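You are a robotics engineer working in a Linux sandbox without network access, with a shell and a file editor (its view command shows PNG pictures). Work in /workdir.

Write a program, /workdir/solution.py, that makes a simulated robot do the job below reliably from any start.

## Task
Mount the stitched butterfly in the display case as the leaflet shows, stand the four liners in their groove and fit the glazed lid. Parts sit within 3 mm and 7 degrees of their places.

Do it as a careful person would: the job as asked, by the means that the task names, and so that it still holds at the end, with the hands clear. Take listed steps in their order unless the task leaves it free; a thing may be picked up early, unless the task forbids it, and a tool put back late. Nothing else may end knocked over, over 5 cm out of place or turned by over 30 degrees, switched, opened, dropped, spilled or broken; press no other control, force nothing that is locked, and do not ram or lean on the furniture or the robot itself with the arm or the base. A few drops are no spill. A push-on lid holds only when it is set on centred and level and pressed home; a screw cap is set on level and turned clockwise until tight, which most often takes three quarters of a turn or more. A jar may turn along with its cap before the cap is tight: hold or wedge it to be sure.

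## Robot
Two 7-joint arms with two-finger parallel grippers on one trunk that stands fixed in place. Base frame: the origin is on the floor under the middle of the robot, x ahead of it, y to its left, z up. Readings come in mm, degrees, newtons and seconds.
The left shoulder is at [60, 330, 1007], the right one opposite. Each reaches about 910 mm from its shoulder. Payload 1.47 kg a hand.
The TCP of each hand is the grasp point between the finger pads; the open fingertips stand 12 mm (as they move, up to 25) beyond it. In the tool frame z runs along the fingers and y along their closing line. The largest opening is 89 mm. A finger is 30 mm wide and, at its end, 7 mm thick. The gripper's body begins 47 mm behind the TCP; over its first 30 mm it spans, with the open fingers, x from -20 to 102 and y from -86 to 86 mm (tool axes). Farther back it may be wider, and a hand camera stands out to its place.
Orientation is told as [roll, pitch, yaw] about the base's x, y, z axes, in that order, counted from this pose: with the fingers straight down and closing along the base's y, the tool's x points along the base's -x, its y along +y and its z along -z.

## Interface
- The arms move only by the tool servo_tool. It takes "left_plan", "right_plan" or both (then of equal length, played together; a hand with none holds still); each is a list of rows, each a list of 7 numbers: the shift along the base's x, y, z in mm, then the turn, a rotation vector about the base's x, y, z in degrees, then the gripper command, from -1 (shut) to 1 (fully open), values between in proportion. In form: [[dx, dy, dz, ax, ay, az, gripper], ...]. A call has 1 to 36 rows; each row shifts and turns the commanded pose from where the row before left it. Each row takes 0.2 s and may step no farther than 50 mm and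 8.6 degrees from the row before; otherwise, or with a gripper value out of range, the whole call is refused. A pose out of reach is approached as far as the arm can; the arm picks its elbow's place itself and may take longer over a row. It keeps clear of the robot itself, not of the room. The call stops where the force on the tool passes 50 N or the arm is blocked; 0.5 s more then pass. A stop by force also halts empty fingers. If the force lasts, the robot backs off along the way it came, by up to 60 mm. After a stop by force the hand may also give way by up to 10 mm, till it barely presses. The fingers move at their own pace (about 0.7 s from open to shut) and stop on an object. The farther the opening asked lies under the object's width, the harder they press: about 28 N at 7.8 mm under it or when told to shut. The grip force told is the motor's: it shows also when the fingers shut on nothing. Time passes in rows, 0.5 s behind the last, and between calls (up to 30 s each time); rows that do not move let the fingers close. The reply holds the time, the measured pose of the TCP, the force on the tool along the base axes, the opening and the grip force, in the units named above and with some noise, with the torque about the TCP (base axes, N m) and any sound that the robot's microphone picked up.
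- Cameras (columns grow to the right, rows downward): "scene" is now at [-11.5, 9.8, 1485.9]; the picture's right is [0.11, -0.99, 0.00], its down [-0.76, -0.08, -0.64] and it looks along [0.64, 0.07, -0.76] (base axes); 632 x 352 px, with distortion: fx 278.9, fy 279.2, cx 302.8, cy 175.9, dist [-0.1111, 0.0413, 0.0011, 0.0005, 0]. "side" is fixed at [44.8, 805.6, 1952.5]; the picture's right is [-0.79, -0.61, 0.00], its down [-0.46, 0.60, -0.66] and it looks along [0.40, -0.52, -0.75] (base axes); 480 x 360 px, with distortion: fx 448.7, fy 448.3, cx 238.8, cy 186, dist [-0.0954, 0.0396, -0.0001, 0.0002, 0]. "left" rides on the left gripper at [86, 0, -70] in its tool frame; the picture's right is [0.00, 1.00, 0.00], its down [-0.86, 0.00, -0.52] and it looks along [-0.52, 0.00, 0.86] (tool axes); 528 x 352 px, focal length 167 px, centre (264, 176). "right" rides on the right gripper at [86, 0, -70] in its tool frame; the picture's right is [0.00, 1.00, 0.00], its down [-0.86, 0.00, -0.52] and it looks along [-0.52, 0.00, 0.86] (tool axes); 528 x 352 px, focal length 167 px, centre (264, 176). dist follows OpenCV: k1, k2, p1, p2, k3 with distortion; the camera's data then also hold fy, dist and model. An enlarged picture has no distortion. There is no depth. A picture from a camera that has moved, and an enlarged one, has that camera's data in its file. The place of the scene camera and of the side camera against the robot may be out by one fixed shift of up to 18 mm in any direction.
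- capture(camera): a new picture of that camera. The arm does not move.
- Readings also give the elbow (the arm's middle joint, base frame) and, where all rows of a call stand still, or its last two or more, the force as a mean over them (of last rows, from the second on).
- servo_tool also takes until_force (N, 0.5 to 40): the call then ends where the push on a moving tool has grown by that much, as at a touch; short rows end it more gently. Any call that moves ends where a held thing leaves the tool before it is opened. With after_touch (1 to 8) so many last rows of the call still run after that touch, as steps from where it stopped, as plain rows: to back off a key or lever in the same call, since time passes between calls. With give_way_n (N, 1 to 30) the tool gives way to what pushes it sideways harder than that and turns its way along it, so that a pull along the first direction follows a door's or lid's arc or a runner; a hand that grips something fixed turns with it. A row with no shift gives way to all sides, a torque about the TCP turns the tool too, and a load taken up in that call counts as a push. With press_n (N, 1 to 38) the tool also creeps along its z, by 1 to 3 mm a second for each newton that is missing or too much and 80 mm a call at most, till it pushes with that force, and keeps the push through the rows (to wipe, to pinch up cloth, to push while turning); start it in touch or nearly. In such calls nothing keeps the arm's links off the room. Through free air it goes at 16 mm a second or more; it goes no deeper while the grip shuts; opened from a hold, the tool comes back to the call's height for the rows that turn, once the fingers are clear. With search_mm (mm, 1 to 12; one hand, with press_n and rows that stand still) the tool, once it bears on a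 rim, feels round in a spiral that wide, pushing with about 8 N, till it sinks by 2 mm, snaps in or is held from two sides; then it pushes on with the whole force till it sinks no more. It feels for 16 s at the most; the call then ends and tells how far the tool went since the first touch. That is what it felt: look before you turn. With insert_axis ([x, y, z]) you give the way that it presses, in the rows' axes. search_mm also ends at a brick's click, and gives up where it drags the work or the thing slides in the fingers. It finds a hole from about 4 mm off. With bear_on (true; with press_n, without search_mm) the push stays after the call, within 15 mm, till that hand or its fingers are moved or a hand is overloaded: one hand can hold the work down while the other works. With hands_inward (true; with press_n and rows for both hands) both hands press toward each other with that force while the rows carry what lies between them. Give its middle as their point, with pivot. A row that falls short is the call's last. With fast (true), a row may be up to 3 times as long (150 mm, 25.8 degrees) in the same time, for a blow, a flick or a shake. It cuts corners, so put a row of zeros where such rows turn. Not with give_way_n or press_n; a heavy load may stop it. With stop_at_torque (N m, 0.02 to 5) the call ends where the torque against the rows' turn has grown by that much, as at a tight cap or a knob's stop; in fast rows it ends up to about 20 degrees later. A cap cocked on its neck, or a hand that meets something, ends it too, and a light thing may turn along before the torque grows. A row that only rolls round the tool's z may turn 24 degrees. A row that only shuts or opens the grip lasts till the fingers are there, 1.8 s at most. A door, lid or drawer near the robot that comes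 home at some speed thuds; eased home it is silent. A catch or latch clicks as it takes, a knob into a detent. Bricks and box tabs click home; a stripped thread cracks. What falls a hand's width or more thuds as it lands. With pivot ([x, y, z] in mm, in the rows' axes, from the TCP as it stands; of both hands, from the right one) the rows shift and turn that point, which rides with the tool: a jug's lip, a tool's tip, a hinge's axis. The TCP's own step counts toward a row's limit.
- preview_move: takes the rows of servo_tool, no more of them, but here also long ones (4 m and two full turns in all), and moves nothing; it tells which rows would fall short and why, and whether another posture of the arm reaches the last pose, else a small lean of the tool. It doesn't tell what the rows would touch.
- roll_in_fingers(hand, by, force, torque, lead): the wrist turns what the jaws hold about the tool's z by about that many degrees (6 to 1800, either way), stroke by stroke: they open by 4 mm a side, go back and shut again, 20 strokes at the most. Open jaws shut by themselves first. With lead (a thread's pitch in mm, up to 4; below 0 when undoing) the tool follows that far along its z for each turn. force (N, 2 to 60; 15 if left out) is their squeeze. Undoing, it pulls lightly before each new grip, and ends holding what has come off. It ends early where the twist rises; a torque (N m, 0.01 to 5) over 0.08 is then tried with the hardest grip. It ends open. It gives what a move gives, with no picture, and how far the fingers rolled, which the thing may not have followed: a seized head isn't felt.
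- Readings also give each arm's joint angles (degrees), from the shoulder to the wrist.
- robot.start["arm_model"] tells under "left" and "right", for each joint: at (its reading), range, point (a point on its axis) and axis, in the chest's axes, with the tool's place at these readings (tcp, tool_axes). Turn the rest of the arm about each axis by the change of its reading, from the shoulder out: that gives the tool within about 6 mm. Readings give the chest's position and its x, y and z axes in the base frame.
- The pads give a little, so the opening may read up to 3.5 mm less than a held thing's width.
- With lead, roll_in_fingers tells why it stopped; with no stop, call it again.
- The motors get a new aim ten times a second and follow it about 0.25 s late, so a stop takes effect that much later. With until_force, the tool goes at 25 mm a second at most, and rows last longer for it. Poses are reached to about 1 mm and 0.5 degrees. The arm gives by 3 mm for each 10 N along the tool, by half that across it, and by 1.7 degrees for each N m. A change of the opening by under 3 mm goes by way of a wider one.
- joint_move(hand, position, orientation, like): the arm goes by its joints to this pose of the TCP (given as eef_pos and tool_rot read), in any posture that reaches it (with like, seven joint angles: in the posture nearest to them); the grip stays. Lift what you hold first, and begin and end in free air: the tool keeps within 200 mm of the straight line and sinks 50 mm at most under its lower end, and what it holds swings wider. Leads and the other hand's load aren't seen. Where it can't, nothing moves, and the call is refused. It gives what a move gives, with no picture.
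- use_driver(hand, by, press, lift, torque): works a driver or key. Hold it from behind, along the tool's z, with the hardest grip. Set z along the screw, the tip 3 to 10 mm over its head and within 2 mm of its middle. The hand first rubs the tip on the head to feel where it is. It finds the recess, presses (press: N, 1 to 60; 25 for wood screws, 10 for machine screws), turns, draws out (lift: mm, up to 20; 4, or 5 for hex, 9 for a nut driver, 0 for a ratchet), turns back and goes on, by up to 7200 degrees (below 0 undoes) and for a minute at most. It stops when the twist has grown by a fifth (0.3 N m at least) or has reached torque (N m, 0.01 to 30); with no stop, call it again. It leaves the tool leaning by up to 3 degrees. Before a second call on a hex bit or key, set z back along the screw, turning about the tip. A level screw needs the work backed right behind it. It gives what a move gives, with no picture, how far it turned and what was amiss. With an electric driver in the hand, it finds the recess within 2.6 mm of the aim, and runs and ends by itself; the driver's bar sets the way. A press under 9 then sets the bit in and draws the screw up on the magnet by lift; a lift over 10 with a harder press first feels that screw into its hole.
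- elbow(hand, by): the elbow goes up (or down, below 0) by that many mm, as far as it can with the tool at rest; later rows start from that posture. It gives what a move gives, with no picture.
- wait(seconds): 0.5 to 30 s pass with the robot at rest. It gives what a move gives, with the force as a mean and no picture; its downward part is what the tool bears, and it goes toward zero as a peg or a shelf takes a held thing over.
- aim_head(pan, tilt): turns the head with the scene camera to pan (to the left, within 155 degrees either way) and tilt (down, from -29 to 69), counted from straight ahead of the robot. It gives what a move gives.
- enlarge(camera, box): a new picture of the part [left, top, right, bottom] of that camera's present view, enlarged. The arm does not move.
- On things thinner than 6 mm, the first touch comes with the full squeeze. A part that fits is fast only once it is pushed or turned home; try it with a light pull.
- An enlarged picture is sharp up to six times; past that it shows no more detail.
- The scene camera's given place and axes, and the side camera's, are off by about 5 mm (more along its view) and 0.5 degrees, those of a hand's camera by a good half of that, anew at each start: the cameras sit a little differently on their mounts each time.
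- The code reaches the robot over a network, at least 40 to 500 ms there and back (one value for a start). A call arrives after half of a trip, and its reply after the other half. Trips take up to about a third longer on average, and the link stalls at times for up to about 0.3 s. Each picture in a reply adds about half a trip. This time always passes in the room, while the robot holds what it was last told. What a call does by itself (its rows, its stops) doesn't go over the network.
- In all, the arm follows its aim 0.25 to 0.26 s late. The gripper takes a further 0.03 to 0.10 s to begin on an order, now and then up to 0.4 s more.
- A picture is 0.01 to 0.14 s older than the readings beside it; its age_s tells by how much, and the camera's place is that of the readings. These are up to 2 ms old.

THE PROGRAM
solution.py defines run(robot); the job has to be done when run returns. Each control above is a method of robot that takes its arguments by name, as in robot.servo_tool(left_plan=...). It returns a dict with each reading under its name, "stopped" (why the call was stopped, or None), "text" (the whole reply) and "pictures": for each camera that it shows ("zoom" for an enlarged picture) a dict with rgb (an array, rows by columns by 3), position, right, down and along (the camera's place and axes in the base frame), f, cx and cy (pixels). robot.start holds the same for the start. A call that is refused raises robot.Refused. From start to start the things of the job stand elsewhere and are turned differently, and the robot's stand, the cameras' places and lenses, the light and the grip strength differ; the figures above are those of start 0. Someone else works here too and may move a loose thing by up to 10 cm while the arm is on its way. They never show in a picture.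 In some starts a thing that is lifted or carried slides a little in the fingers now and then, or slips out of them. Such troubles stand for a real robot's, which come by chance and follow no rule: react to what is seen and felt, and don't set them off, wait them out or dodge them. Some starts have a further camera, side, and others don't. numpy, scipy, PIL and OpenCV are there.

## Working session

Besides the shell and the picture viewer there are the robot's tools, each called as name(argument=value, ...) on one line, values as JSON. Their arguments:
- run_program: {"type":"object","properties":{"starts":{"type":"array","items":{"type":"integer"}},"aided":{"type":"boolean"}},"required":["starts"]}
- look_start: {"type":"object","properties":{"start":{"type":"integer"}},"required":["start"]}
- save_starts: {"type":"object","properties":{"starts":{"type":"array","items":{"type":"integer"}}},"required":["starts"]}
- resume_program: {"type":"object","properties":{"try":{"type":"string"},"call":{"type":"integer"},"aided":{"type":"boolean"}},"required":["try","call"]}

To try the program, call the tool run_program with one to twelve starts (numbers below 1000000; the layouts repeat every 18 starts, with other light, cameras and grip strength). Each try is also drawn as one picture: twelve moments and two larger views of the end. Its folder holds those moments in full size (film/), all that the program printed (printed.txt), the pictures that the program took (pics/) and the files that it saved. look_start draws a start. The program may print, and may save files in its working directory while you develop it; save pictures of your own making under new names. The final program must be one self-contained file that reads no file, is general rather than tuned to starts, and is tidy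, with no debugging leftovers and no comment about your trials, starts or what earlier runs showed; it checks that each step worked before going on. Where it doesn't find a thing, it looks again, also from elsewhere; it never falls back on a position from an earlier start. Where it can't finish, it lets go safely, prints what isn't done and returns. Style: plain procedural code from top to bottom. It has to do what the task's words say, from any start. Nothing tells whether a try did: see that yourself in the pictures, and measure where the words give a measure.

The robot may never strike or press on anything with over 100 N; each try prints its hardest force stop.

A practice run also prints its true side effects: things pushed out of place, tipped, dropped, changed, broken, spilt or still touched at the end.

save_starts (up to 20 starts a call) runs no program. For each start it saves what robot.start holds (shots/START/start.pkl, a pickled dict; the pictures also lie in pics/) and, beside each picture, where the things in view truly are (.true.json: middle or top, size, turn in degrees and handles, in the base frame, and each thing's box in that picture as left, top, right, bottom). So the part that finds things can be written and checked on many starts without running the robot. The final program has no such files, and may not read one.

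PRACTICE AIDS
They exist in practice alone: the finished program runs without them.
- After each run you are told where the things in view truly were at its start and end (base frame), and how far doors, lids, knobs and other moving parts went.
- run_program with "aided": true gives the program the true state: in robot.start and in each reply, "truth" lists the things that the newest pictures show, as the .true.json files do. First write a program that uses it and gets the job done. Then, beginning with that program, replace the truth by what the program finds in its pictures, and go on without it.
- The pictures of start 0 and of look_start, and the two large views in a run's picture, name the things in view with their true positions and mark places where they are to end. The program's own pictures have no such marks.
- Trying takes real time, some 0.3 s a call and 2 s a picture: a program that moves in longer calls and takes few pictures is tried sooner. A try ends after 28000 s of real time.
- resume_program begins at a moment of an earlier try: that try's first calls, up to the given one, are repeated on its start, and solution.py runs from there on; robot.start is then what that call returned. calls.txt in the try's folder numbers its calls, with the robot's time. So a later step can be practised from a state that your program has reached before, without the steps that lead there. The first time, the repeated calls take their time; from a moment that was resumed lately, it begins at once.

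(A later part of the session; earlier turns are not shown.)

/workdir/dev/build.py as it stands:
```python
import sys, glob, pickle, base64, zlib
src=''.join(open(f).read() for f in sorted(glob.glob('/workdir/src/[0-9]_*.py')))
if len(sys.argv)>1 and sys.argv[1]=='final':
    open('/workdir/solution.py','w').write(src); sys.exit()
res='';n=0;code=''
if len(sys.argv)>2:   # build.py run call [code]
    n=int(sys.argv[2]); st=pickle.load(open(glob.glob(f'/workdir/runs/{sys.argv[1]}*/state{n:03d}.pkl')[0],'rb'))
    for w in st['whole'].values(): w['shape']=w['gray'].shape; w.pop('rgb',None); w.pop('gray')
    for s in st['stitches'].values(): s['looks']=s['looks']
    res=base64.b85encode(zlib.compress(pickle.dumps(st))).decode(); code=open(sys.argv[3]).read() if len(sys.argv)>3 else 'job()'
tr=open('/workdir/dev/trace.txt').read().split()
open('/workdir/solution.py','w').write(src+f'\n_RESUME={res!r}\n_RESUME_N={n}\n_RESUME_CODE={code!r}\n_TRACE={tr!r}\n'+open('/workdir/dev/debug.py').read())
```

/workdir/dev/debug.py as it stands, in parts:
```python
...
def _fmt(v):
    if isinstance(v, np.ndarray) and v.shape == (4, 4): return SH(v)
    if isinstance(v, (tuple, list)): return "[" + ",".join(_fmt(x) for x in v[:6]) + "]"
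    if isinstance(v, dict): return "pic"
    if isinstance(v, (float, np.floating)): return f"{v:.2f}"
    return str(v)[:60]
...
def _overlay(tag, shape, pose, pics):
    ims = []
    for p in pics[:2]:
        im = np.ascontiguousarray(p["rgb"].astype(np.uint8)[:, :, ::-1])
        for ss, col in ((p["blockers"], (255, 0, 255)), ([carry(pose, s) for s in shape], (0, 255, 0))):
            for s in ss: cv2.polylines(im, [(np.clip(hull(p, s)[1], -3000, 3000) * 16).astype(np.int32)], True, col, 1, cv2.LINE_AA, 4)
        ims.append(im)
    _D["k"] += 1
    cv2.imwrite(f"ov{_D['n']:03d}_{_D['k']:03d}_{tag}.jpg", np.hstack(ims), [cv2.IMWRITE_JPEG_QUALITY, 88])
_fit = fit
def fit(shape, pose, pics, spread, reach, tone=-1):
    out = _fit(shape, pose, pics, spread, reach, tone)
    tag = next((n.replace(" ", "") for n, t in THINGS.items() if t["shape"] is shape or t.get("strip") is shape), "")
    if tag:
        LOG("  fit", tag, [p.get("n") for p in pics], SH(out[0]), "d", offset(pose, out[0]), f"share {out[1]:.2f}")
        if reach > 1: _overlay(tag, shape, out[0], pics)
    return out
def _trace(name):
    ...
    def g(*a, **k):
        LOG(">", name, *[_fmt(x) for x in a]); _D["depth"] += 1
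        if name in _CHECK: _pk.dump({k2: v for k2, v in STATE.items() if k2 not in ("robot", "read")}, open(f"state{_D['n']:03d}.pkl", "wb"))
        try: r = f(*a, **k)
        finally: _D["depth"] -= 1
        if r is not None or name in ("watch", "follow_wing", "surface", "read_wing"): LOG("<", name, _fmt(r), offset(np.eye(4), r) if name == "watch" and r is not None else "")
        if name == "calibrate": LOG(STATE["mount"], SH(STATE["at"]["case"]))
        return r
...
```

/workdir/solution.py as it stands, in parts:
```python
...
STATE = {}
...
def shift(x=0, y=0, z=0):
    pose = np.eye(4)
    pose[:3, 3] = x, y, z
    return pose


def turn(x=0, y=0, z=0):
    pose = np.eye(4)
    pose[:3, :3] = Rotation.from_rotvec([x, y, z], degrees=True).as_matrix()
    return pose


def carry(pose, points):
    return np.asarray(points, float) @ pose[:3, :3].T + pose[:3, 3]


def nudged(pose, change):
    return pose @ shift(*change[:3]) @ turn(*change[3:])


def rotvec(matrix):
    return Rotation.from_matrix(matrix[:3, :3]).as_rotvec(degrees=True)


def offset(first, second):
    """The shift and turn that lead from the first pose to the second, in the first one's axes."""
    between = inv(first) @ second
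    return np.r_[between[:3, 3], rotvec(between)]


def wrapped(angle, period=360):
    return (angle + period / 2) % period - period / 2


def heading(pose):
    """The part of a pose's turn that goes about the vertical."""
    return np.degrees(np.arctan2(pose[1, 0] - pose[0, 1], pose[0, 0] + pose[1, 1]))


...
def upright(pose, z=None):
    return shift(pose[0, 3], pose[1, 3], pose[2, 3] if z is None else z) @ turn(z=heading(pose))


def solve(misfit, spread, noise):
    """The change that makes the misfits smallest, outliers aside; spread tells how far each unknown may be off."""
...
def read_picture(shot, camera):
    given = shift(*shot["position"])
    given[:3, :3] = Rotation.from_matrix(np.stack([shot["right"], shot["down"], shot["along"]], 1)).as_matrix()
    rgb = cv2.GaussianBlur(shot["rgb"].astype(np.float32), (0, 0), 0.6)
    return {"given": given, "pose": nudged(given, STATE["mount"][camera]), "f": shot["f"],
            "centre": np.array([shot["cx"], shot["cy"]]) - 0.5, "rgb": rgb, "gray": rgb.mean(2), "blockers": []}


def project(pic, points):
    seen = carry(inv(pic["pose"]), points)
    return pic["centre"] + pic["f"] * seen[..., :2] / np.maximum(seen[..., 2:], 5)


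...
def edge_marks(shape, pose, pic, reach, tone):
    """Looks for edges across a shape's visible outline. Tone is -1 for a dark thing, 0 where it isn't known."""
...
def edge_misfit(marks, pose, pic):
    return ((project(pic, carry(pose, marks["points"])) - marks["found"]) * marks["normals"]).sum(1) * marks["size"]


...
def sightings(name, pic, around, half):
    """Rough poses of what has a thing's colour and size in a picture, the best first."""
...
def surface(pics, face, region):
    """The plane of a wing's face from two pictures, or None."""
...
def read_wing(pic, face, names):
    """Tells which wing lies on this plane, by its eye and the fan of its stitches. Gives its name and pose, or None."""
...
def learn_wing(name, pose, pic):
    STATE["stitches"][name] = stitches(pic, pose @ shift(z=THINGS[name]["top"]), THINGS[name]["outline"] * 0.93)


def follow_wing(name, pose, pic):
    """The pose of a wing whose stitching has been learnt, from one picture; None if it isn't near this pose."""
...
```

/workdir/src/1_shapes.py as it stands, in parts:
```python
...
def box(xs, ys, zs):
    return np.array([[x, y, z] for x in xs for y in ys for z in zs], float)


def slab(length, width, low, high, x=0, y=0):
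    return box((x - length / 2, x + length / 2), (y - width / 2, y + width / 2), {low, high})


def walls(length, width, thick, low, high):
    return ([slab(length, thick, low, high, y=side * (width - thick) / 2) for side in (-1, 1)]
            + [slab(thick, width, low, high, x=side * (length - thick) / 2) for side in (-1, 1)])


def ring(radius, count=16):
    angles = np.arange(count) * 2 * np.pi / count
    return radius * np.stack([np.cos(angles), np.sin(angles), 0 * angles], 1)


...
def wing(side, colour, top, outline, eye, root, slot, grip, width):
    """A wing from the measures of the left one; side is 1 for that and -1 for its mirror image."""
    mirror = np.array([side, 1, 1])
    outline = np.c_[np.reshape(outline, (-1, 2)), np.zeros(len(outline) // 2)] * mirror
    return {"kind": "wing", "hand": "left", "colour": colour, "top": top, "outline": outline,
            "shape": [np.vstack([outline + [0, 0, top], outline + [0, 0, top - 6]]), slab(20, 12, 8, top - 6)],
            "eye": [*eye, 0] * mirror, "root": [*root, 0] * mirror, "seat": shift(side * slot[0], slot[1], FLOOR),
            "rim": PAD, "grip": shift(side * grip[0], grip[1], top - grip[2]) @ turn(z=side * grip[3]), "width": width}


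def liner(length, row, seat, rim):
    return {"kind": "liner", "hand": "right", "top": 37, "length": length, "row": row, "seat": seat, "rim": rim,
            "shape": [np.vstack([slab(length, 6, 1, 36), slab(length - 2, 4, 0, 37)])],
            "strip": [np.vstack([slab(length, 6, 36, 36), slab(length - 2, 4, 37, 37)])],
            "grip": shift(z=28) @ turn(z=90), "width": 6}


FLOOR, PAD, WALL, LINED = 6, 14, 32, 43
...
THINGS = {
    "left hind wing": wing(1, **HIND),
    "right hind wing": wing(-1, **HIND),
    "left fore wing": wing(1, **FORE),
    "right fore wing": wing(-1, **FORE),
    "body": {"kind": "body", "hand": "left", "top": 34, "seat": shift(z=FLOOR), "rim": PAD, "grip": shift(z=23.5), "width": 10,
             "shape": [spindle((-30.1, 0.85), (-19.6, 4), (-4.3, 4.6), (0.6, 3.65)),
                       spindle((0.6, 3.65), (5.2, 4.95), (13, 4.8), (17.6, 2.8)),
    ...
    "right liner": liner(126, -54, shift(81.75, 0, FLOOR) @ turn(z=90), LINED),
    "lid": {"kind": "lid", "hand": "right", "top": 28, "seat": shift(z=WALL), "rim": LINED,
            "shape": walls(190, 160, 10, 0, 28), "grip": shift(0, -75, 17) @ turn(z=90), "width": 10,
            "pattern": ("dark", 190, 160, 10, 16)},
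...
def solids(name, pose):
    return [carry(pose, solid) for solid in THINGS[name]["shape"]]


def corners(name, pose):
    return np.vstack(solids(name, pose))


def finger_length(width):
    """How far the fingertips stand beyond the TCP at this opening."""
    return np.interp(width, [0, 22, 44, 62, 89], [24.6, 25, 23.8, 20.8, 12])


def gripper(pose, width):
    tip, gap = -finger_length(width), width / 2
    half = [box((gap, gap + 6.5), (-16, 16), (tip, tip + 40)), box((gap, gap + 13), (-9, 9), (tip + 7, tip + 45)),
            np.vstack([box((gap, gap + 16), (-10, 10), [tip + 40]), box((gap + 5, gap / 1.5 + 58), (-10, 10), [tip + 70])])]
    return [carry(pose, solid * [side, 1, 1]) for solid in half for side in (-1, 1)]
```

View /workdir/pics/m.png

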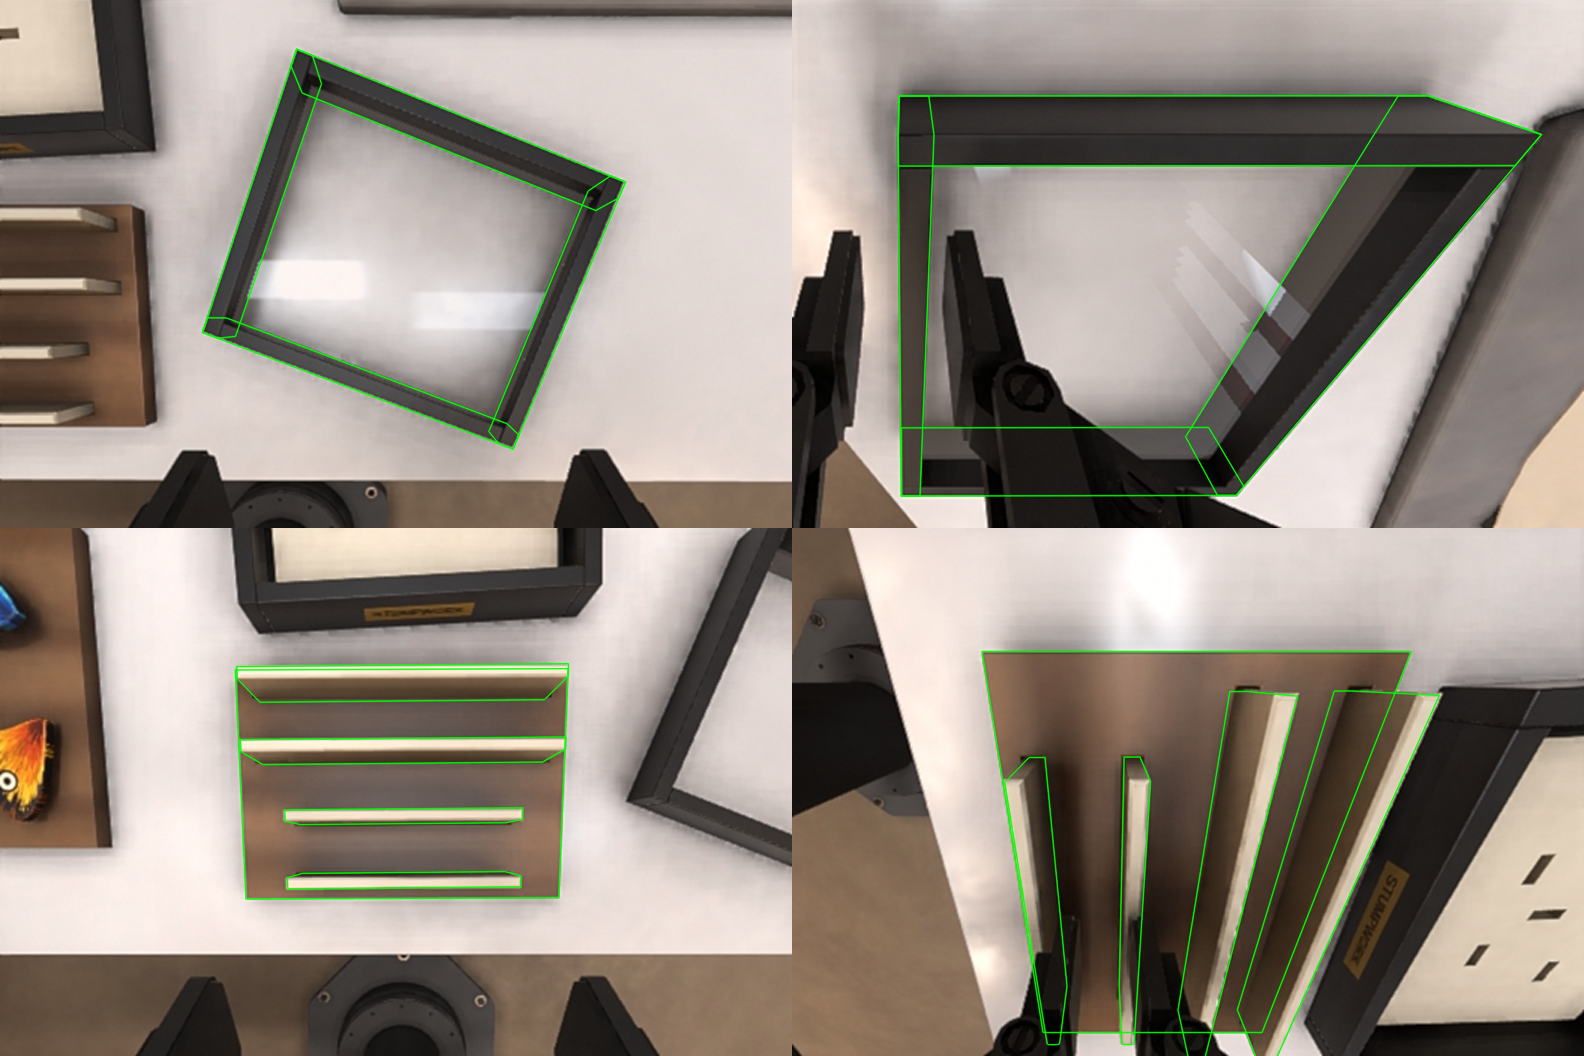

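```bash
cd /workdir
python3 - <<'E'
import re
def sub(f,a,b,c=1):
    s=open(f).read(); assert a in s,(f,a); open(f,'w').write(s.replace(a,b,c))
sub('src/1_shapes.py','''walls(190, 160, 10, 0, 28), "grip": shift(0, -75, 17) @ turn(z=90), "width": 10,''','''walls(190, 160, 9, 0.5, 28), "grip": shift(0, -75.5, 17) @ turn(z=90), "width": 9,''')
sub('dev/debug.py','''np.hstack(ims)''','''np.hstack([np.pad(i, ((0, max(j.shape[0] for j in ims) - i.shape[0]), (0, 0), (0, 0))) for i in ims])''')
E
cat > src/4_robot.py <<'E'

# ---------------------------------------------------------------- moving and looking

SIDE = {"left": 1, "right": -1}
OTHER = {"left": "right", "right": "left"}


class Unfinished(Exception):
    """The job can't be taken further."""


def order(control, **arguments):
    reply = getattr(STATE["robot"], control)(**arguments)
    STATE["read"].update(reply)
    return reply


def hand_pose(hand):
    pose = shift(*STATE["read"][hand + "_eef_pos"])
    pose[:3, :3] = Rotation.from_euler("xyz", STATE["read"][hand + "_tool_rot"], degrees=True).as_matrix()
    return pose @ turn(z=90)


def opening(hand):
    return STATE["read"][hand + "_width"]


def twist(hand, pose):
    """How far the wrist is turned from where its camera stands ahead of it."""
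    middle = -35 * SIDE[hand]
    return wrapped(heading(pose) + 90 - middle) + middle


def shoulder(hand):
    return np.array([60, 330 * SIDE[hand], 1007])


def spare_reach(hand, pose):
    flange = carry(pose, [0, 0, 247]) - shoulder(hand)
    along = flange @ pose[:3, 2]
    return 649 - np.hypot(norm(flange - along * pose[:3, 2]) - 76, along)


def strain(hand, pose):
    """A measure of how awkward a pose is for the arm."""
    turned = abs(twist(hand, pose) + 35 * SIDE[hand])
    return max(0, 25 - spare_reach(hand, pose)) + max(0, turned - 135) + 0.02 * turned


def rows_between(hand, start, goal, step):
    first, last = [np.r_[pose[:3, 3], rotvec(turn(z=-heading(pose)) @ pose), twist(hand, pose) - 90] for pose in (start, goal)]
    change = last - first
    count = int(np.ceil(max(norm(change[:3]) / step, (norm(change[3:6]) + abs(change[6])) / min(8, step / 2.5), 1)))
    way = [turn(z=between[6]) @ turn(*between[3:6]) for between in np.linspace(first, last, count + 1)]
    return [[*change[:3] / count, *rotvec(after @ inv(before))] for before, after in zip(way, way[1:])]


def move(hand, goals, width=None, step=45, rest=1, **options):
    """Leads the hand through these poses, with its fingers told to this width. Tells whether nothing stopped it."""
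    if width is not None:
        STATE["width"][hand] = width
    way = [hand_pose(hand), *goals]
    rows = [row for start, goal in zip(way, goals) for row in rows_between(hand, start, goal, step)] + [[0] * 6] * rest
    rows = [[*map(float, row), float(np.clip(STATE["width"][hand] / 44.5 - 1, -1, 1))] for row in rows]
    return not any(order("servo_tool", **{hand + "_plan": rows[first:first + 36]}, **options)["stopped"]
                   for first in range(0, len(rows), 36))


def set_fingers(hand, width):
    move(hand, [], width, rest=3)


def rise(hand, by, step=15, **options):
    return move(hand, [shift(z=by) @ hand_pose(hand)], step=step, rest=0, **options)


def travel(hand, goal, width=None, clear=100, step=45):
    """Goes up, across and down, with the TCP at least so high over the table on the way across."""
    start, low = hand_pose(hand), STATE["table"] + clear
    way = [shift(z=low - pose[2, 3]) @ pose for pose in (start, goal) if pose[2, 3] < low - 2]
    return move(hand, way * int(norm(goal[:2, 3] - start[:2, 3]) > 8 or norm(offset(start, goal)[3:]) > 8) + [goal], width, step)


def settle(hand, goal, points, within):
    """Corrects the hand's pose until these points, given in its frame, are over their places."""
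    for _ in range(6):
        error = carry(goal, points) - carry(hand_pose(hand), points)
        if norm(error * [1, 1, 0.4], axis=1).max() < within:
            break
        move(hand, [goal], step=8, rest=2)


def park(hand):
    place = [360, 440 * SIDE[hand], STATE["table"] + 280]
    if norm(hand_pose(hand)[:3, 3] - place) < 10:
        return
    if hand_pose(hand)[2, 3] < STATE["table"] + 140:
        rise(hand, STATE["table"] + 170 - hand_pose(hand)[2, 3], 45)
    try:
        order("joint_move", hand=hand, position=place, orientation=[0, 0, 180], like=[0, -10, 0, 120, 0, 50, 0])
    except STATE["robot"].Refused:
        travel(hand, shift(*place) @ turn(z=-90))


def arm(hand):
    """Solids around the hand's body and the forearm."""
    pose, ball = hand_pose(hand), np.vstack([ring(60, 8), ring(60, 8)[:, [2, 0, 1]], ring(60, 8)[:, [1, 2, 0]]])
    wrist = carry(pose, [0, 0, 247])
    return [carry(pose, box((-60, 60), (-40, 105), (55, 130))), np.vstack([carry(pose, [0, 0, 130]) + ball, wrist + ball]),
            np.vstack([wrist + 1.5 * ball, STATE["read"][hand + "_elbow"] + 1.5 * ball])]


def look(camera, points):
    """An enlarged picture of these points."""
    whole = STATE["whole"][camera]
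    given = hand_pose(camera) @ STATE["wrist"][camera] if camera in SIDE else whole["given"]
    size = np.array(whole["gray"].shape[::-1])
    pixels = np.clip(project({**whole, "pose": nudged(given, STATE["mount"][camera])}, points), 0, size)
    extent = size * np.clip((np.ptp(pixels, axis=0) / size).max(), 0.17, 0.95)
    corner = np.clip((pixels.min(0) + pixels.max(0) - extent) / 2, 0, size - extent)
    frame = [int(value) for value in (*corner, *(corner + extent))]
    pic = read_picture(order("enlarge", camera=camera, box=frame)["pictures"]["zoom"], camera)
    if camera in SIDE:
        pic["hand"] = pic["given"] @ inv(STATE["wrist"][camera])
        pic["blockers"] = gripper(pic["hand"], opening(camera))
    else:
        pic["blockers"] = [solid for hand in SIDE for solid in gripper(hand_pose(hand), opening(hand)) + arm(hand)]
    return pic


def look_at(camera, name, pose):
    points = corners(name, pose)
    return look(camera, 1.25 * points - 0.25 * points.mean(0))


def look_down(hand, target, radius, height, ahead=0, tilt=25, swing=0):
    """A picture of a spot from the hand's camera, placed so high over it and so far beyond it."""
    pose = turn(z=swing - 90) @ turn(x=tilt)
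    pose[:3, 3] = target + carry(turn(z=swing - 90), [0, ahead, height]) - (pose @ STATE["wrist"][hand])[:3, 3]
    while spare_reach(hand, pose) < 15:
        pose[:2, 3] += 0.01 * (shoulder(hand) - pose[:3, 3])[:2]
    travel(hand, pose, 89)
    return look(hand, target + ring(radius))
E
cat > src/5_find.py <<'E'

# ---------------------------------------------------------------- finding things

FLAT = [10, 10, 0, 0, 0, 8]
LINERS = [name for name in THINGS if "liner" in name]


def without(pics, covered):
    """The pictures, with what these solids cover left out of any fit."""
    return [{**pic, "blockers": pic["blockers"] + covered} for pic in pics]


def contents(name, pose):
    """The solids of what stands in the case or in the liner block."""
    if name == "case":
        return [solid for part in STATE["mounted"] for solid in solids(part, pose @ THINGS[part]["seat"])]
    return [solid for part in LINERS if name == "block" and part not in STATE["mounted"]
            for solid in solids(part, pose @ THINGS[part]["stand"])]


def match(name, pose, pics, spread, reach):
    """Fits a thing to its edges. Gives its pose and the share of its outline that matches."""
    thing = THINGS[name]
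    for now in sorted({reach, min(reach, 4)}, reverse=True):
        pose, share = fit(thing.get("strip", thing["shape"]), pose, without(pics, contents(name, pose)), spread, now,
                          1 if "strip" in thing else -1)
    return pose, share


def follow(name, pose, pics, spread, reach=4):
    """A thing's exact pose from pictures that show it near this pose, or None."""
    if THINGS[name]["kind"] == "wing":
        return follow_wing(name, pose, pics[0])
    pose, share = match(name, pose, pics, spread, reach)
    return pose if share > 0.55 else None


def survey():
    """A picture of the whole work place, with the arms out of the way."""
    for hand in SIDE:
        park(hand)
    STATE["survey"] = look("scene", box((400, 850), (-520, 520), [STATE["table"]]))


def rough_places(name, expected):
    """Where a large thing may be: where it was last seen, else what looks like it in a survey."""
    if name in STATE["at"]:
        yield STATE["at"][name]
    for attempt in range(2):
        if attempt or name in STATE["at"]:
            survey()
        found = sightings(name, STATE["survey"], (620, 0), 520)
        yield from sorted(found[:3], key=lambda pose: norm(pose[:2, 3] - expected[:2]))


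def find_large(name, hand, expected):
    """Finds the case, the lid or the liner block on the table."""
    for guess in rough_places(name, expected):
        pic = look_down(hand, carry(guess, [0, 0, 20]), 170, 250, -20)
        for rough in sightings(name, pic, guess[:3, 3], 110)[:2]:
            spread = FLAT if STATE["calibrated"] else [10, 10, 3, 0, 0, 8]
            pose, share = max((match(name, rough @ turn(z=angle), [pic], spread, 16)
                               for angle in ((0, 180) if name == "case" and name not in STATE["at"] else (0,))),
                              key=lambda result: result[1])
            if share > 0.72 and abs(pose[2, 3] - STATE["table"]) < 15:
                STATE["at"][name] = pose
                return pose
    raise Unfinished("the " + name + " isn't to be seen")


def calibrate():
    """Finds how the three cameras really sit, from pictures of the empty case. Tells whether they agree."""
    case, shape, shots = STATE["at"]["case"], THINGS["case"]["shape"], []
    middle = carry(case, [0, 0, PAD])
    for hand in SIDE:
        park(OTHER[hand])
        for radius, height, ahead, tilt, swing in ((65, 135, 50, 0, 60), (140, 270, 20, 10, 0), (90, 170, -110, 50, 0),
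                                                   (65, 135, 50, 0, -30), (110, 190, 0, 25, -110)):
            shots.append((hand, look_down(hand, middle, radius, height, ahead, tilt, swing * SIDE[hand])))
    park("right")
    pic = look("scene", middle + ring(150))
    for rough in sightings("case", pic, middle, 60)[:1]:
        seen, _ = fit(shape, shift(*rough[:2, 3] - case[:2, 3]) @ case, [pic], FLAT, 16)
        STATE["mount"]["scene"] = offset(pic["given"], shift(*case[:3, 3] - seen[:3, 3]) @ pic["pose"])
    shots.append(("scene", pic))
    cameras = list(STATE["mount"])

    def placed(change):
        return [{**pic, "pose": nudged(pic["given"], STATE["mount"][camera] + change[cameras.index(camera)])} for camera, pic in shots]

    for reach in (8, 4, 2.5, 1.5, 1, 1):
        marks = [edge_marks(shape, case, pic, reach, -1) for pic in placed(np.zeros((3, 6)))]
        change = solve(lambda change: np.concatenate([edge_misfit(m, nudged(case, change[18:]), pic) for m, pic
                                                      in zip(marks, placed(change[:18].reshape(3, 6)))]),
                       [5, 5, 5, 0.5, 0.5, 0.5] * 3 + [5, 5, 5, 0, 0, 3], reach / 5)
        for camera, part in zip(cameras, change[:18].reshape(3, 6)):
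            STATE["mount"][camera] = STATE["mount"][camera] + part
        case = nudged(case, change[18:])
    STATE["calibrated"] = min(fit(shape, case, [pic], [0.01] * 6, 1)[1] for pic in placed(np.zeros((3, 6)))) > 0.6
    if STATE["calibrated"]:
        STATE["at"]["case"], STATE["table"] = case, case[2, 3]
    else:
        STATE["mount"] = {camera: np.zeros(6) for camera in cameras}
    return STATE["calibrated"]


def two_views(hand, target):
    swing = np.degrees(np.arctan2(*(target - shoulder(hand))[1::-1]))
    return [look_down(hand, target, 52, 160, ahead, tilt, swing) for ahead, tilt in ((-10, 30), (75, 10))]


def identify_wing(names, guess):
    face = guess @ shift(z=THINGS[names[0]]["top"] + 3)
    pics = two_views("left", face[:3, 3])
    face = surface(pics, face, ring(22))
    found = read_wing(pics[0], face, names) if face is not None else None
    if found:
        learn_wing(*found, pics[0])
    return found


def identify_body(guess):
    pics = two_views("left", carry(guess, [0, 0, 25]))
    options = []
    for rough in sightings("body", pics[0], guess[:3, 3], 20)[:1]:
        for middle in (rough, rough @ turn(z=180)):
            options.append(fit(THINGS["body"]["shape"], middle @ shift(0, 2.5, 3), pics, [5, 5, 6, 0, 0, 10], 10))
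            options += [fit(THINGS["body"]["shape"], middle @ shift(z=5) @ turn(y=angle) @ shift(0, 2.5, -28.2), pics, [5] * 6, 10)
                        for angle in (-90, 90)]
    pose, share = max(options, key=lambda result: result[1], default=(None, 0))
    return ("body", pose) if share > 0.6 else None


def find_part(names):
    """Looks for one of these parts of the butterfly, from several places. Gives its name and pose."""
    case = STATE["at"]["case"]
    places = [STATE["at"][name][:3, 3] for name in names if name in STATE["at"]]
    places += [carry(case, [x, y, 0]) for x, y in ((-250, 0), (-130, -50), (-250, 120), (-380, -40), (0, 0))]
    for place in places:
        pic = look_down("left", np.r_[place[:2], STATE["table"] + 20], 190, 300, 0)
        for guess in sightings(names[0], pic, place, 200)[:3]:
            taken = [carry(case @ THINGS[name]["seat"], [0, 0, 0])[:2] for name in STATE["mounted"]
                     if THINGS[name]["pattern"] == THINGS[names[0]]["pattern"]]
            if all(norm(guess[:2, 3] - spot) > 18 for spot in taken):
                found = identify_body(guess) if names == ["body"] else identify_wing(names, guess)
                if found:
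                    return found
    raise Unfinished("the " + names[0] + " isn't to be seen")


def find_liner(name):
    return find_large("block", "right", STATE["at"]["block"][:3, 3]) @ THINGS[name]["stand"]


def find(names):
    kind = THINGS[names[0]]["kind"]
    if kind == "lid":
        name, pose = "lid", find_large("lid", "right", STATE["at"]["lid"][:3, 3])
    elif kind == "liner":
        name, pose = names[0], find_liner(names[0])
    else:
        name, pose = find_part(names)
    STATE["at"][name] = pose
    return name
E
cat > src/6_job.py <<'E'


# ---------------------------------------------------------------- handling

def holding(tips, width):
    """The hand's pose whose fingertips lie at this pose when they hold something so wide."""
    return tips @ shift(z=finger_length(width))


def easiest(hands, grips, poses):
    """Of these hands and grips, each also turned half round, the pair that suits all of a thing's poses best."""
    options = [(hand, grip @ turn(z=angle)) for hand in hands for grip in grips for angle in (0, 180)]
    return min(options, key=lambda option: sum(strain(option[0], pose @ option[1]) for pose in poses))


def take_hold(name, hand, grip, width, top):
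    """Closes the hand on a thing of this height after a last look at it. Tells whether it holds it."""
    pose = STATE["at"][name]
    over = top + 9 - carry(grip, [0, 0, -finger_length(width)])[2]
    park(OTHER[hand])
    travel(hand, shift(z=over) @ pose @ grip, width + 13)
    pose = follow(name, pose, [look_at(hand, name, pose)], FLAT, 6)
    if pose is None:
        return False
    STATE["at"][name] = pose
    settle(hand, shift(z=over - 4) @ pose @ grip, [[0, 0, -25]], 1.2)
    if move(hand, [pose @ grip], step=4, until_force=5):
        set_fingers(hand, width - 9)
        if abs(opening(hand) - width + 0.7) < 2.5:
            return True
        set_fingers(hand, width + 10)
    rise(hand, 30)
    return False


def near(pose, goal, within):
    return norm(pose[:2, 3] - goal[:2, 3]) < within and abs(wrapped(heading(pose) - heading(goal), 180)) < within / 2


def slide(name, hands, grips, width, top, way):
    """Drags a thing along the table through these poses, and looks whether it got there."""
    for _ in range(5):
        pose = STATE["at"][name]
        if near(pose, way[-1], 10):
            return
        goals = [goal @ turn(z=180 * round((heading(pose) - heading(goal)) / 180)) for goal in way]
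        hand, grip = easiest(hands, grips, [pose, goals[-1]])
        if take_hold(name, hand, grip, width, top):
            pose = STATE["at"][name]
            held = inv(hand_pose(hand)) @ pose
            move(hand, [upright(goal, pose[2, 3]) @ inv(held) for goal in goals], step=5, until_force=15)
            STATE["at"][name] = pose = upright(hand_pose(hand) @ held, pose[2, 3])
            set_fingers(hand, width + 8)
            rise(hand, 45)
            pose = follow(name, pose, [look_at(hand, name, pose)], FLAT, 6)
            if pose is not None:
                STATE["at"][name] = pose
                continue
        find_large(name, hand, STATE["at"][name][:3, 3])
    raise Unfinished("the " + name + " can't be slid")


def wall_grips(height, angles):
    """Grips on the walls of the case or the lid; the angle 0 stands for the front wall."""
    return [holding(turn(z=angle) @ shift(along, -90 if angle % 180 else -75, height) @ turn(z=90), 10)
            for angle in angles for along in (-45, 0, 45)]


def work_place(case, block):
    """A place for the case, nearer to the robot, where the hands reach all of it."""
    place = shift(-45, min(0, block[1, 3] - case[1, 3]) - 8) @ case
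    while place[0, 3] > block[0, 3] - 15 and min(
            spare_reach(thing["hand"], holding(place @ thing["seat"] @ thing["grip"], thing["width"]))
            for thing in THINGS.values() if "seat" in thing) < 40:
        place = shift(-5) @ place
    return place


def fetch_case(hands):
    slide("case", hands, wall_grips(22, [0]), 10, WALL, [STATE["place"]])


def make_room():
    """Slides the lid and the liner block to the right and draws the case forward."""
    survey()
    case = find_large("case", "right", np.array([700, 0]))
    STATE["table"] = case[2, 3]
    block = find_large("block", "right", carry(case, [0, -170, 0]))
    lid = find_large("lid", "right", carry(case, [300, -130, 0]))
    STATE["home"], STATE["place"] = {"case": case, "block": block}, work_place(case, block)
    nearer = min(0, corners("case", case)[:, 0].min() - corners("block", block)[:, 0].max() - 14)
    aside = shift(nearer, corners("case", STATE["place"])[:, 1].min() - corners("block", block)[:, 1].max() - 25) @ block
    gap = corners("block", aside)[:, 1].min() - corners("lid", lid)[:, 1].max()
    slide("lid", ["right"], wall_grips(19, (0, 90, 180, 270)), 9, 28,
          [shift(min(0, block[0, 3] + 15 - lid[0, 3]), min(0, gap - 30)) @ lid])
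    slide("block", ["right"], [holding(shift(0, -18, 30) @ turn(z=90), 6)], 6, 42, [shift(nearer) @ block, aside])
    fetch_case(SIDE)
    for _ in range(3):
        if calibrate():
            return
        find_large("case", "right", STATE["place"][:3, 3])
        fetch_case(SIDE)
    raise Unfinished("the cameras don't agree")


def watch(name, hand, held):
    """Looks at the held thing and at the case. Gives the thing's pose in the hand's frame, or None."""
    case = STATE["at"]["case"]
    pics = [look_at(hand, name, hand_pose(hand) @ held), look("scene", carry(case, ring(135) + [0, 0, 30]))]
    spread = [6] * 6 if THINGS[name]["kind"] != "liner" else [6, 1, 6, 0.2, 6, 0.5]
    pose = follow(name, pics[0]["hand"] @ held, pics, spread, 6)
    if pose is None:
        return None
    STATE["at"][name] = pose
    case = follow("case", case, without(pics, solids(name, pose)), FLAT, 2.5)
    if case is not None:
        STATE["at"]["case"] = case
    return inv(pics[0]["hand"]) @ pose


def insert(name, hand, held):
    """Brings the held thing over its seat and lowers it in. Tells whether it went in."""
    thing = THINGS[name]
    depth = thing["rim"] - thing["seat"][2, 3]
    for _ in range(4):
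        hover = shift(z=depth + 6) @ STATE["at"]["case"] @ thing["seat"]
        travel(hand, hover @ inv(held), clear=56 - held[2, 3], step=30)
        before, held = held, watch(name, hand, held)
        if held is None:
            return False
        if np.abs(offset(before, held)).max() < 3:
            break
    seat = STATE["at"]["case"] @ thing["seat"]
    settle(hand, shift(z=depth + 1.5) @ seat @ inv(held), carry(held, thing["foot"]), 0.4 if thing["hand"] == "left" else 0.6)
    lowest = 3 if name == "body" else -3
    rise(hand, seat[2, 3] + lowest - (hand_pose(hand) @ held)[2, 3], 1.5, until_force=9)
    left = (hand_pose(hand) @ held)[2, 3] - seat[2, 3]
    if left > max(lowest, 0) + 2.5:
        rise(hand, depth + 6 - left)
        return None
    return True


def press_home(name, hand, grip):
    thing = THINGS[name]
    seat = STATE["at"]["case"] @ thing["seat"]
    spots = [(0, -75), (0, 75)] if name == "lid" else [(0, 0)]
    for x, y in spots:
        top = upright(seat @ grip)
        top[:3, 3] = carry(seat, [x, y, thing["top"] + finger_length(0)])
        travel(hand, shift(z=12) @ top, 0, clear=top[2, 3] + 12 - STATE["table"])
        move(hand, [shift(z=-6) @ top], step=2, until_force=15)
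        rise(hand, 20)


def check_seated(name, hand):
    thing = THINGS[name]
    pic = look_down(hand, carry(STATE["at"]["case"], [0, 0, 20]), 125, 200, 0)
    seat = STATE["at"]["case"] @ thing["seat"]
    case = follow("case", STATE["at"]["case"], without([pic], solids(name, seat)), FLAT)
    if case is not None:
        STATE["at"]["case"] = case
    seat = STATE["at"]["case"] @ thing["seat"]
    pose = follow(name, seat, [look_at(hand, name, seat)] if thing["hand"] == "left" else [pic], [3] * 6)
    if pose is None:
        return False
    STATE["at"][name] = pose
    error = offset(seat, pose)
    return norm(error[:3]) < 2.5 and norm(error[3:]) < 5


def mount(names):
    """Puts one of these things into its place in the case."""
    for _ in range(5):
        name = find(names)
        thing = THINGS[name]
        hand, grip = easiest([thing["hand"]], [holding(thing["grip"], thing["width"])],
                             [STATE["at"][name], STATE["at"]["case"] @ thing["seat"]])
        if not take_hold(name, hand, grip, thing["width"], thing["top"]):
            continue
        held = inv(hand_pose(hand)) @ STATE["at"][name]
        rise(hand, 14, 3)
        for _ in range(3):
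            went = insert(name, hand, held)
            if went is not None:
                break
        set_fingers(hand, thing["width"] + 5)
        rise(hand, 25, 5)
        if went:
            press_home(name, hand, grip)
            if check_seated(name, hand) or True:
                STATE["mounted"].append(name)
                return name
        raise Unfinished("the " + name + " doesn't go in")
    raise Unfinished("the " + names[0] + " doesn't go in")


def put_back():
    home = STATE["home"]
    case = STATE["at"]["case"]
    STATE["at"]["lid"] = case @ THINGS["lid"]["seat"]
    slide("lid", SIDE, wall_grips(19, [0]), 9, 28, [home["case"] @ THINGS["lid"]["seat"]])
    park("left")
    block = find_large("block", "right", STATE["at"]["block"][:3, 3])
    grip = holding(shift(95 + 16, 0, 4) @ turn(z=90), 70)
    travel("right", block @ shift(8, 0, 25) @ grip, 70)
    move("right", [block @ shift(8) @ grip], step=5, until_force=8)
    move("right", [block @ grip, upright(home["block"], STATE["table"]) @ grip], step=5, until_force=15)
    move("right", [hand_pose("right") @ shift(0, -8, 0), hand_pose("right") @ shift(0, -8, 40)], step=10)
    park("right")


def begin(robot):
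    STATE.update(robot=robot, read=dict(robot.start), table=740.0, calibrated=False, at={}, mounted=[], stitches={},
                 mount={camera: np.zeros(6) for camera in ("left", "right", "scene")}, width={hand: 89 for hand in SIDE})
    STATE["whole"] = {hand: read_picture(robot.start["pictures"][hand], hand) for hand in SIDE}
    STATE["wrist"] = {hand: inv(hand_pose(hand)) @ STATE["whole"][hand]["given"] for hand in SIDE}
    order("aim_head", pan=0, tilt=50)
    STATE["whole"]["scene"] = read_picture(order("capture", camera="scene")["pictures"]["scene"], "scene")


def run(robot):
    begin(robot)
    try:
        make_room()
        job()
    except Unfinished as reason:
        print("Not done:", reason)


def job():
    for group in ("hind wing", "hind wing", "fore wing", "fore wing", "body", "far liner", "near liner", "left liner",
                  "right liner", "lid"):
        names = [name for name in THINGS if group in name and name not in STATE["mounted"]]
        if names:
            park(OTHER[THINGS[names[0]]["hand"]])
            mount(names)
    put_back()
E
python3 - <<'E'
def sub(f,a,b,c=1):
    s=open(f).read(); assert a in s,(f,a); open(f,'w').write(s.replace(a,b,c))
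f='/workdir/src/1_shapes.py'
sub(f,'''"row": row, "seat": seat, "rim": rim,''','''"stand": shift(0, row, 5), "seat": seat, "rim": rim,
            "foot": slab(length, 6, 0, 0),''')
sub(f,'''"rim": PAD, "grip": shift(side''','''"foot": slab(14, 5, 0, 0), "rim": PAD, "grip": shift(side''')
sub(f,'''"grip": shift(z=23.5), "width": 10,''','''"grip": shift(z=23.5), "width": 10,
             "foot": slab(5, 14, 0, 0),''')
sub(f,'''"seat": shift(z=WALL), "rim": LINED,''','''"seat": shift(z=WALL), "rim": LINED, "foot": slab(172, 142, 0, 0),''')
sub('/workdir/dev/debug.py','''if k2 not in ("robot", "read")''','''if k2 not in ("robot", "read", "survey")''')
sub('/workdir/dev/debug.py','''    if isinstance(v, dict): return "pic"''','''    if isinstance(v, dict): return "pic"
    if isinstance(v, np.ndarray) and v.size > 6: return "arr"''')
sub('/workdir/dev/debug.py','''"," .join''' if False else '''for x in v[:6]''','''for x in v[:3]''')
sub('/workdir/dev/debug.py','''if reach > 1: _overlay''','''if 1 < reach <= 4: _overlay''')
E
cd dev; python3 build.py; python3 -c "import ast;ast.parse(open('/workdir/solution.py').read())"; python3 -m pyflakes /workdir/solution.py 2>&1 | head
```

```text
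python3.13: No module named pyflakes
```

run_program(starts=[8,1,3,5], aided=true)

```text
start 8: the program ran to its end; ended at 357 s after 223 calls; force stops 0; side effects: none; picture: runs/010_start8/film.png
truly, at the start (base frame, mm): display case middle [680.0, -1.0, 756.0], turned -87.0 degrees; hind wing middle [512.0, 220.0, 755.0], turned -90.0 degrees; fore wing middle [605.0, 235.0, 759.0], turned -90.0 degrees; hind wing middle [513.0, 352.0, 755.0], turned -90.0 degrees; fore wing middle [605.0, 337.0, 759.0], turned -90.0 degrees; butterfly body middle [516.0, 286.0, 763.0], turned -90.0 degrees; long liner middle [558.0, 4.0, 763.0], turned -90.0 degrees; long liner middle [522.0, 4.0, 763.0], turned -90.0 degrees; short liner middle [486.0, 4.0, 763.0], turned -90.0 degrees; short liner middle [450.0, 4.0, 763.0], turned -90.0 degrees; glazed lid middle [539.0, -251.0, 754.0], turned -111.0 degrees; liner block middle [504.0, 4.0, 747.0], turned -90.0 degrees; wing board middle [559.0, 286.0, 747.0], turned -90.0 degrees
truly, at the end (base frame, mm): display case middle [591.0, -7.0, 756.0], turned -87.0 degrees; hind wing middle [570.0, 16.0, 755.0], turned -87.0 degrees; fore wing middle [612.0, 31.0, 759.0], turned -87.0 degrees; hind wing middle [573.0, -33.0, 755.0], turned -86.0 degrees; fore wing middle [625.0, -29.0, 764.0], turned -84.0 degrees; butterfly body middle [515.0, 286.0, 763.0], turned -90.0 degrees; long liner middle [558.0, -221.0, 763.0], turned -89.0 degrees; long liner middle [521.0, -222.0, 763.0], turned -89.0 degrees; short liner middle [486.0, -224.0, 763.0], turned -90.0 degrees; short liner middle [449.0, -223.0, 763.0], turned -90.0 degrees; glazed lid middle [520.0, -466.0, 754.0], turned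 -111.0 degrees; liner block middle [503.0, -222.0, 747.0], turned -89.0 degrees; butterfly leaflet middle [880.0, 15.0, 873.0], turned -90.0 degrees; wing board middle [558.0, 286.0, 747.0], turned -90.0 degrees; embroidery hoop middle [754.0, 288.0, 744.0], turned -20.0 degrees
Not done: the right fore wing doesn't go in
calls 223 real 713 sim 357.3 mounted 3

start 1: the program ran to its end; ended at 95 s after 47 calls; force stops 0; side effects: bc lid on the floor; picture: runs/010_start1/film.png
truly, at the start (base frame, mm): display case middle [737.0, -51.0, 756.0], turned -89.0 degrees; hind wing middle [540.0, 151.0, 755.0], turned -94.0 degrees; fore wing middle [633.0, 160.0, 759.0], turned -94.0 degrees; hind wing middle [548.0, 283.0, 755.0], turned -94.0 degrees; fore wing middle [639.0, 262.0, 759.0], turned -94.0 degrees; butterfly body middle [547.0, 217.0, 763.0], turned -94.0 degrees; long liner middle [613.0, -69.0, 763.0], turned -90.0 degrees; long liner middle [577.0, -69.0, 763.0], turned -90.0 degrees; short liner middle [541.0, -69.0, 763.0], turned -90.0 degrees; short liner middle [505.0, -69.0, 763.0], turned -90.0 degrees; glazed lid middle [617.0, -308.0, 754.0], turned 100.0 degrees; wing board middle [590.0, 214.0, 747.0], turned -94.0 degrees; liner block middle [559.0, -69.0, 747.0], turned -90.0 degrees
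truly, at the end (base frame, mm): display case middle [737.0, -51.0, 756.0], turned -89.0 degrees; hind wing middle [540.0, 151.0, 755.0], turned -94.0 degrees; fore wing middle [633.0, 160.0, 759.0], turned -94.0 degrees; hind wing middle [548.0, 283.0, 755.0], turned -94.0 degrees; fore wing middle [639.0, 262.0, 759.0], turned -94.0 degrees; butterfly body middle [547.0, 217.0, 763.0], turned -94.0 degrees; long liner middle [613.0, -69.0, 763.0], turned -90.0 degrees; long liner middle [577.0, -69.0, 763.0], turned -90.0 degrees; short liner middle [541.0, -69.0, 763.0], turned -90.0 degrees; short liner middle [505.0, -69.0, 763.0], turned -90.0 degrees; glazed lid middle [363.0, -692.0, 14.0], turned 82.0 degrees; wing board middle [590.0, 214.0, 747.0], turned -94.0 degrees; embroidery hoop middle [804.0, 238.0, 744.0], turned -20.0 degrees; lint roller middle [760.0, 460.0, 766.0], turned -85.0 degrees; liner block middle [559.0, -69.0, 747.0], turned -90.0 degrees; sponge middle [850.0, 410.0, 756.0]
Not done: the lid isn't to be seen
calls 47 real 231 sim 94.8 mounted 0

start 3: the program ran to its end; ended at 201 s after 118 calls; force stops 0; side effects: none; picture: runs/010_start3/film.png
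truly, at the start (base frame, mm): display case middle [731.0, -27.0, 756.0], turned -90.0 degrees; hind wing middle [538.0, 122.0, 755.0], turned -83.0 degrees; fore wing middle [628.0, 148.0, 759.0], turned -83.0 degrees; hind wing middle [523.0, 254.0, 755.0], turned -83.0 degrees; fore wing middle [616.0, 249.0, 759.0], turned -83.0 degrees; butterfly body middle [534.0, 188.0, 763.0], turned -83.0 degrees; long liner middle [608.0, -50.0, 763.0], turned -97.0 degrees; long liner middle [572.0, -46.0, 763.0], turned -97.0 degrees; short liner middle [536.0, -41.0, 763.0], turned -97.0 degrees; short liner middle [501.0, -36.0, 763.0], turned -97.0 degrees; glazed lid middle [599.0, -339.0, 754.0], turned -109.0 degrees; wing board middle [576.0, 193.0, 747.0], turned -83.0 degrees; liner block middle [554.0, -43.0, 747.0], turned -97.0 degrees
truly, at the end (base frame, mm): display case middle [595.0, -36.0, 756.0], turned -91.0 degrees; hind wing middle [600.0, 275.0, 755.0], turned -87.0 degrees; fore wing middle [690.0, 294.0, 759.0], turned -87.0 degrees; hind wing middle [575.0, -58.0, 761.0], turned -92.0 degrees; fore wing middle [685.0, 396.0, 759.0], turned -87.0 degrees; butterfly body middle [600.0, 341.0, 763.0], turned -86.0 degrees; long liner middle [542.0, -282.0, 763.0], turned -174.0 degrees; long liner middle [539.0, -246.0, 763.0], turned -173.0 degrees; short liner middle [534.0, -211.0, 763.0], turned -173.0 degrees; short liner middle [530.0, -174.0, 763.0], turned -174.0 degrees; glazed lid middle [601.0, -457.0, 754.0], turned -110.0 degrees; liner block middle [537.0, -228.0, 747.0], turned -173.0 degrees; butterfly leaflet middle [930.0, -35.0, 873.0], turned -90.0 degrees; embroidery hoop middle [805.0, 238.0, 744.0], turned -20.0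 degrees; wing board middle [642.0, 343.0, 747.0], turned -87.0 degrees
Not done: the right hind wing doesn't go in
calls 118 real 486 sim 200.7 mounted 0

start 5: the program ran to its end; ended at 390 s after 262 calls; force stops 0; side effects: none; picture: runs/010_start5/film.png
truly, at the start (base frame, mm): display case middle [623.0, -95.0, 756.0], turned -90.0 degrees; hind wing middle [416.0, 78.0, 755.0], turned -88.0 degrees; fore wing middle [507.0, 96.0, 759.0], turned -88.0 degrees; hind wing middle [412.0, 210.0, 755.0], turned -88.0 degrees; fore wing middle [504.0, 198.0, 759.0], turned -88.0 degrees; butterfly body middle [417.0, 144.0, 763.0], turned -88.0 degrees; long liner middle [511.0, -79.0, 763.0], turned -92.0 degrees; long liner middle [475.0, -78.0, 763.0], turned -92.0 degrees; short liner middle [439.0, -77.0, 763.0], turned -92.0 degrees; short liner middle [403.0, -76.0, 763.0], turned -92.0 degrees; glazed lid middle [476.0, -320.0, 754.0], turned -17.0 degrees; wing board middle [460.0, 145.0, 747.0], turned -88.0 degrees; liner block middle [457.0, -78.0, 747.0], turned -92.0 degrees; embroidery hoop middle [704.0, 188.0, 744.0], turned -20.0 degrees; lint roller middle [660.0, 410.0, 766.0], turned -85.0 degrees
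truly, at the end (base frame, mm): display case middle [529.0, -93.0, 756.0], turned -90.0 degrees; hind wing middle [509.0, -69.0, 755.0], turned -90.0 degrees; fore wing middle [552.0, -56.0, 759.0], turned -90.0 degrees; hind wing middle [509.0, -118.0, 755.0], turned -90.0 degrees; fore wing middle [553.0, -130.0, 759.0], turned -90.0 degrees; butterfly body middle [417.0, 144.0, 763.0], turned -88.0 degrees; long liner middle [513.0, -325.0, 763.0], turned -91.0 degrees; long liner middle [477.0, -324.0, 763.0], turned -91.0 degrees; short liner middle [441.0, -325.0, 763.0], turned -92.0 degrees; short liner middle [405.0, -323.0, 763.0], turned -92.0 degrees; glazed lid middle [475.0, -556.0, 754.0], turned -16.0 degrees; wing board middle [460.0, 146.0, 747.0], turned -88.0 degrees; liner block middle [459.0, -324.0, 747.0], turned -91.0 degrees; butterfly leaflet middle [831.0, -85.0, 873.0], turned -90.0 degrees; embroidery hoop middle [704.0, 188.0, 744.0], turned -20.0 degrees
Not done: the body isn't to be seen
calls 262 real 777 sim 390.1 mounted 4
```

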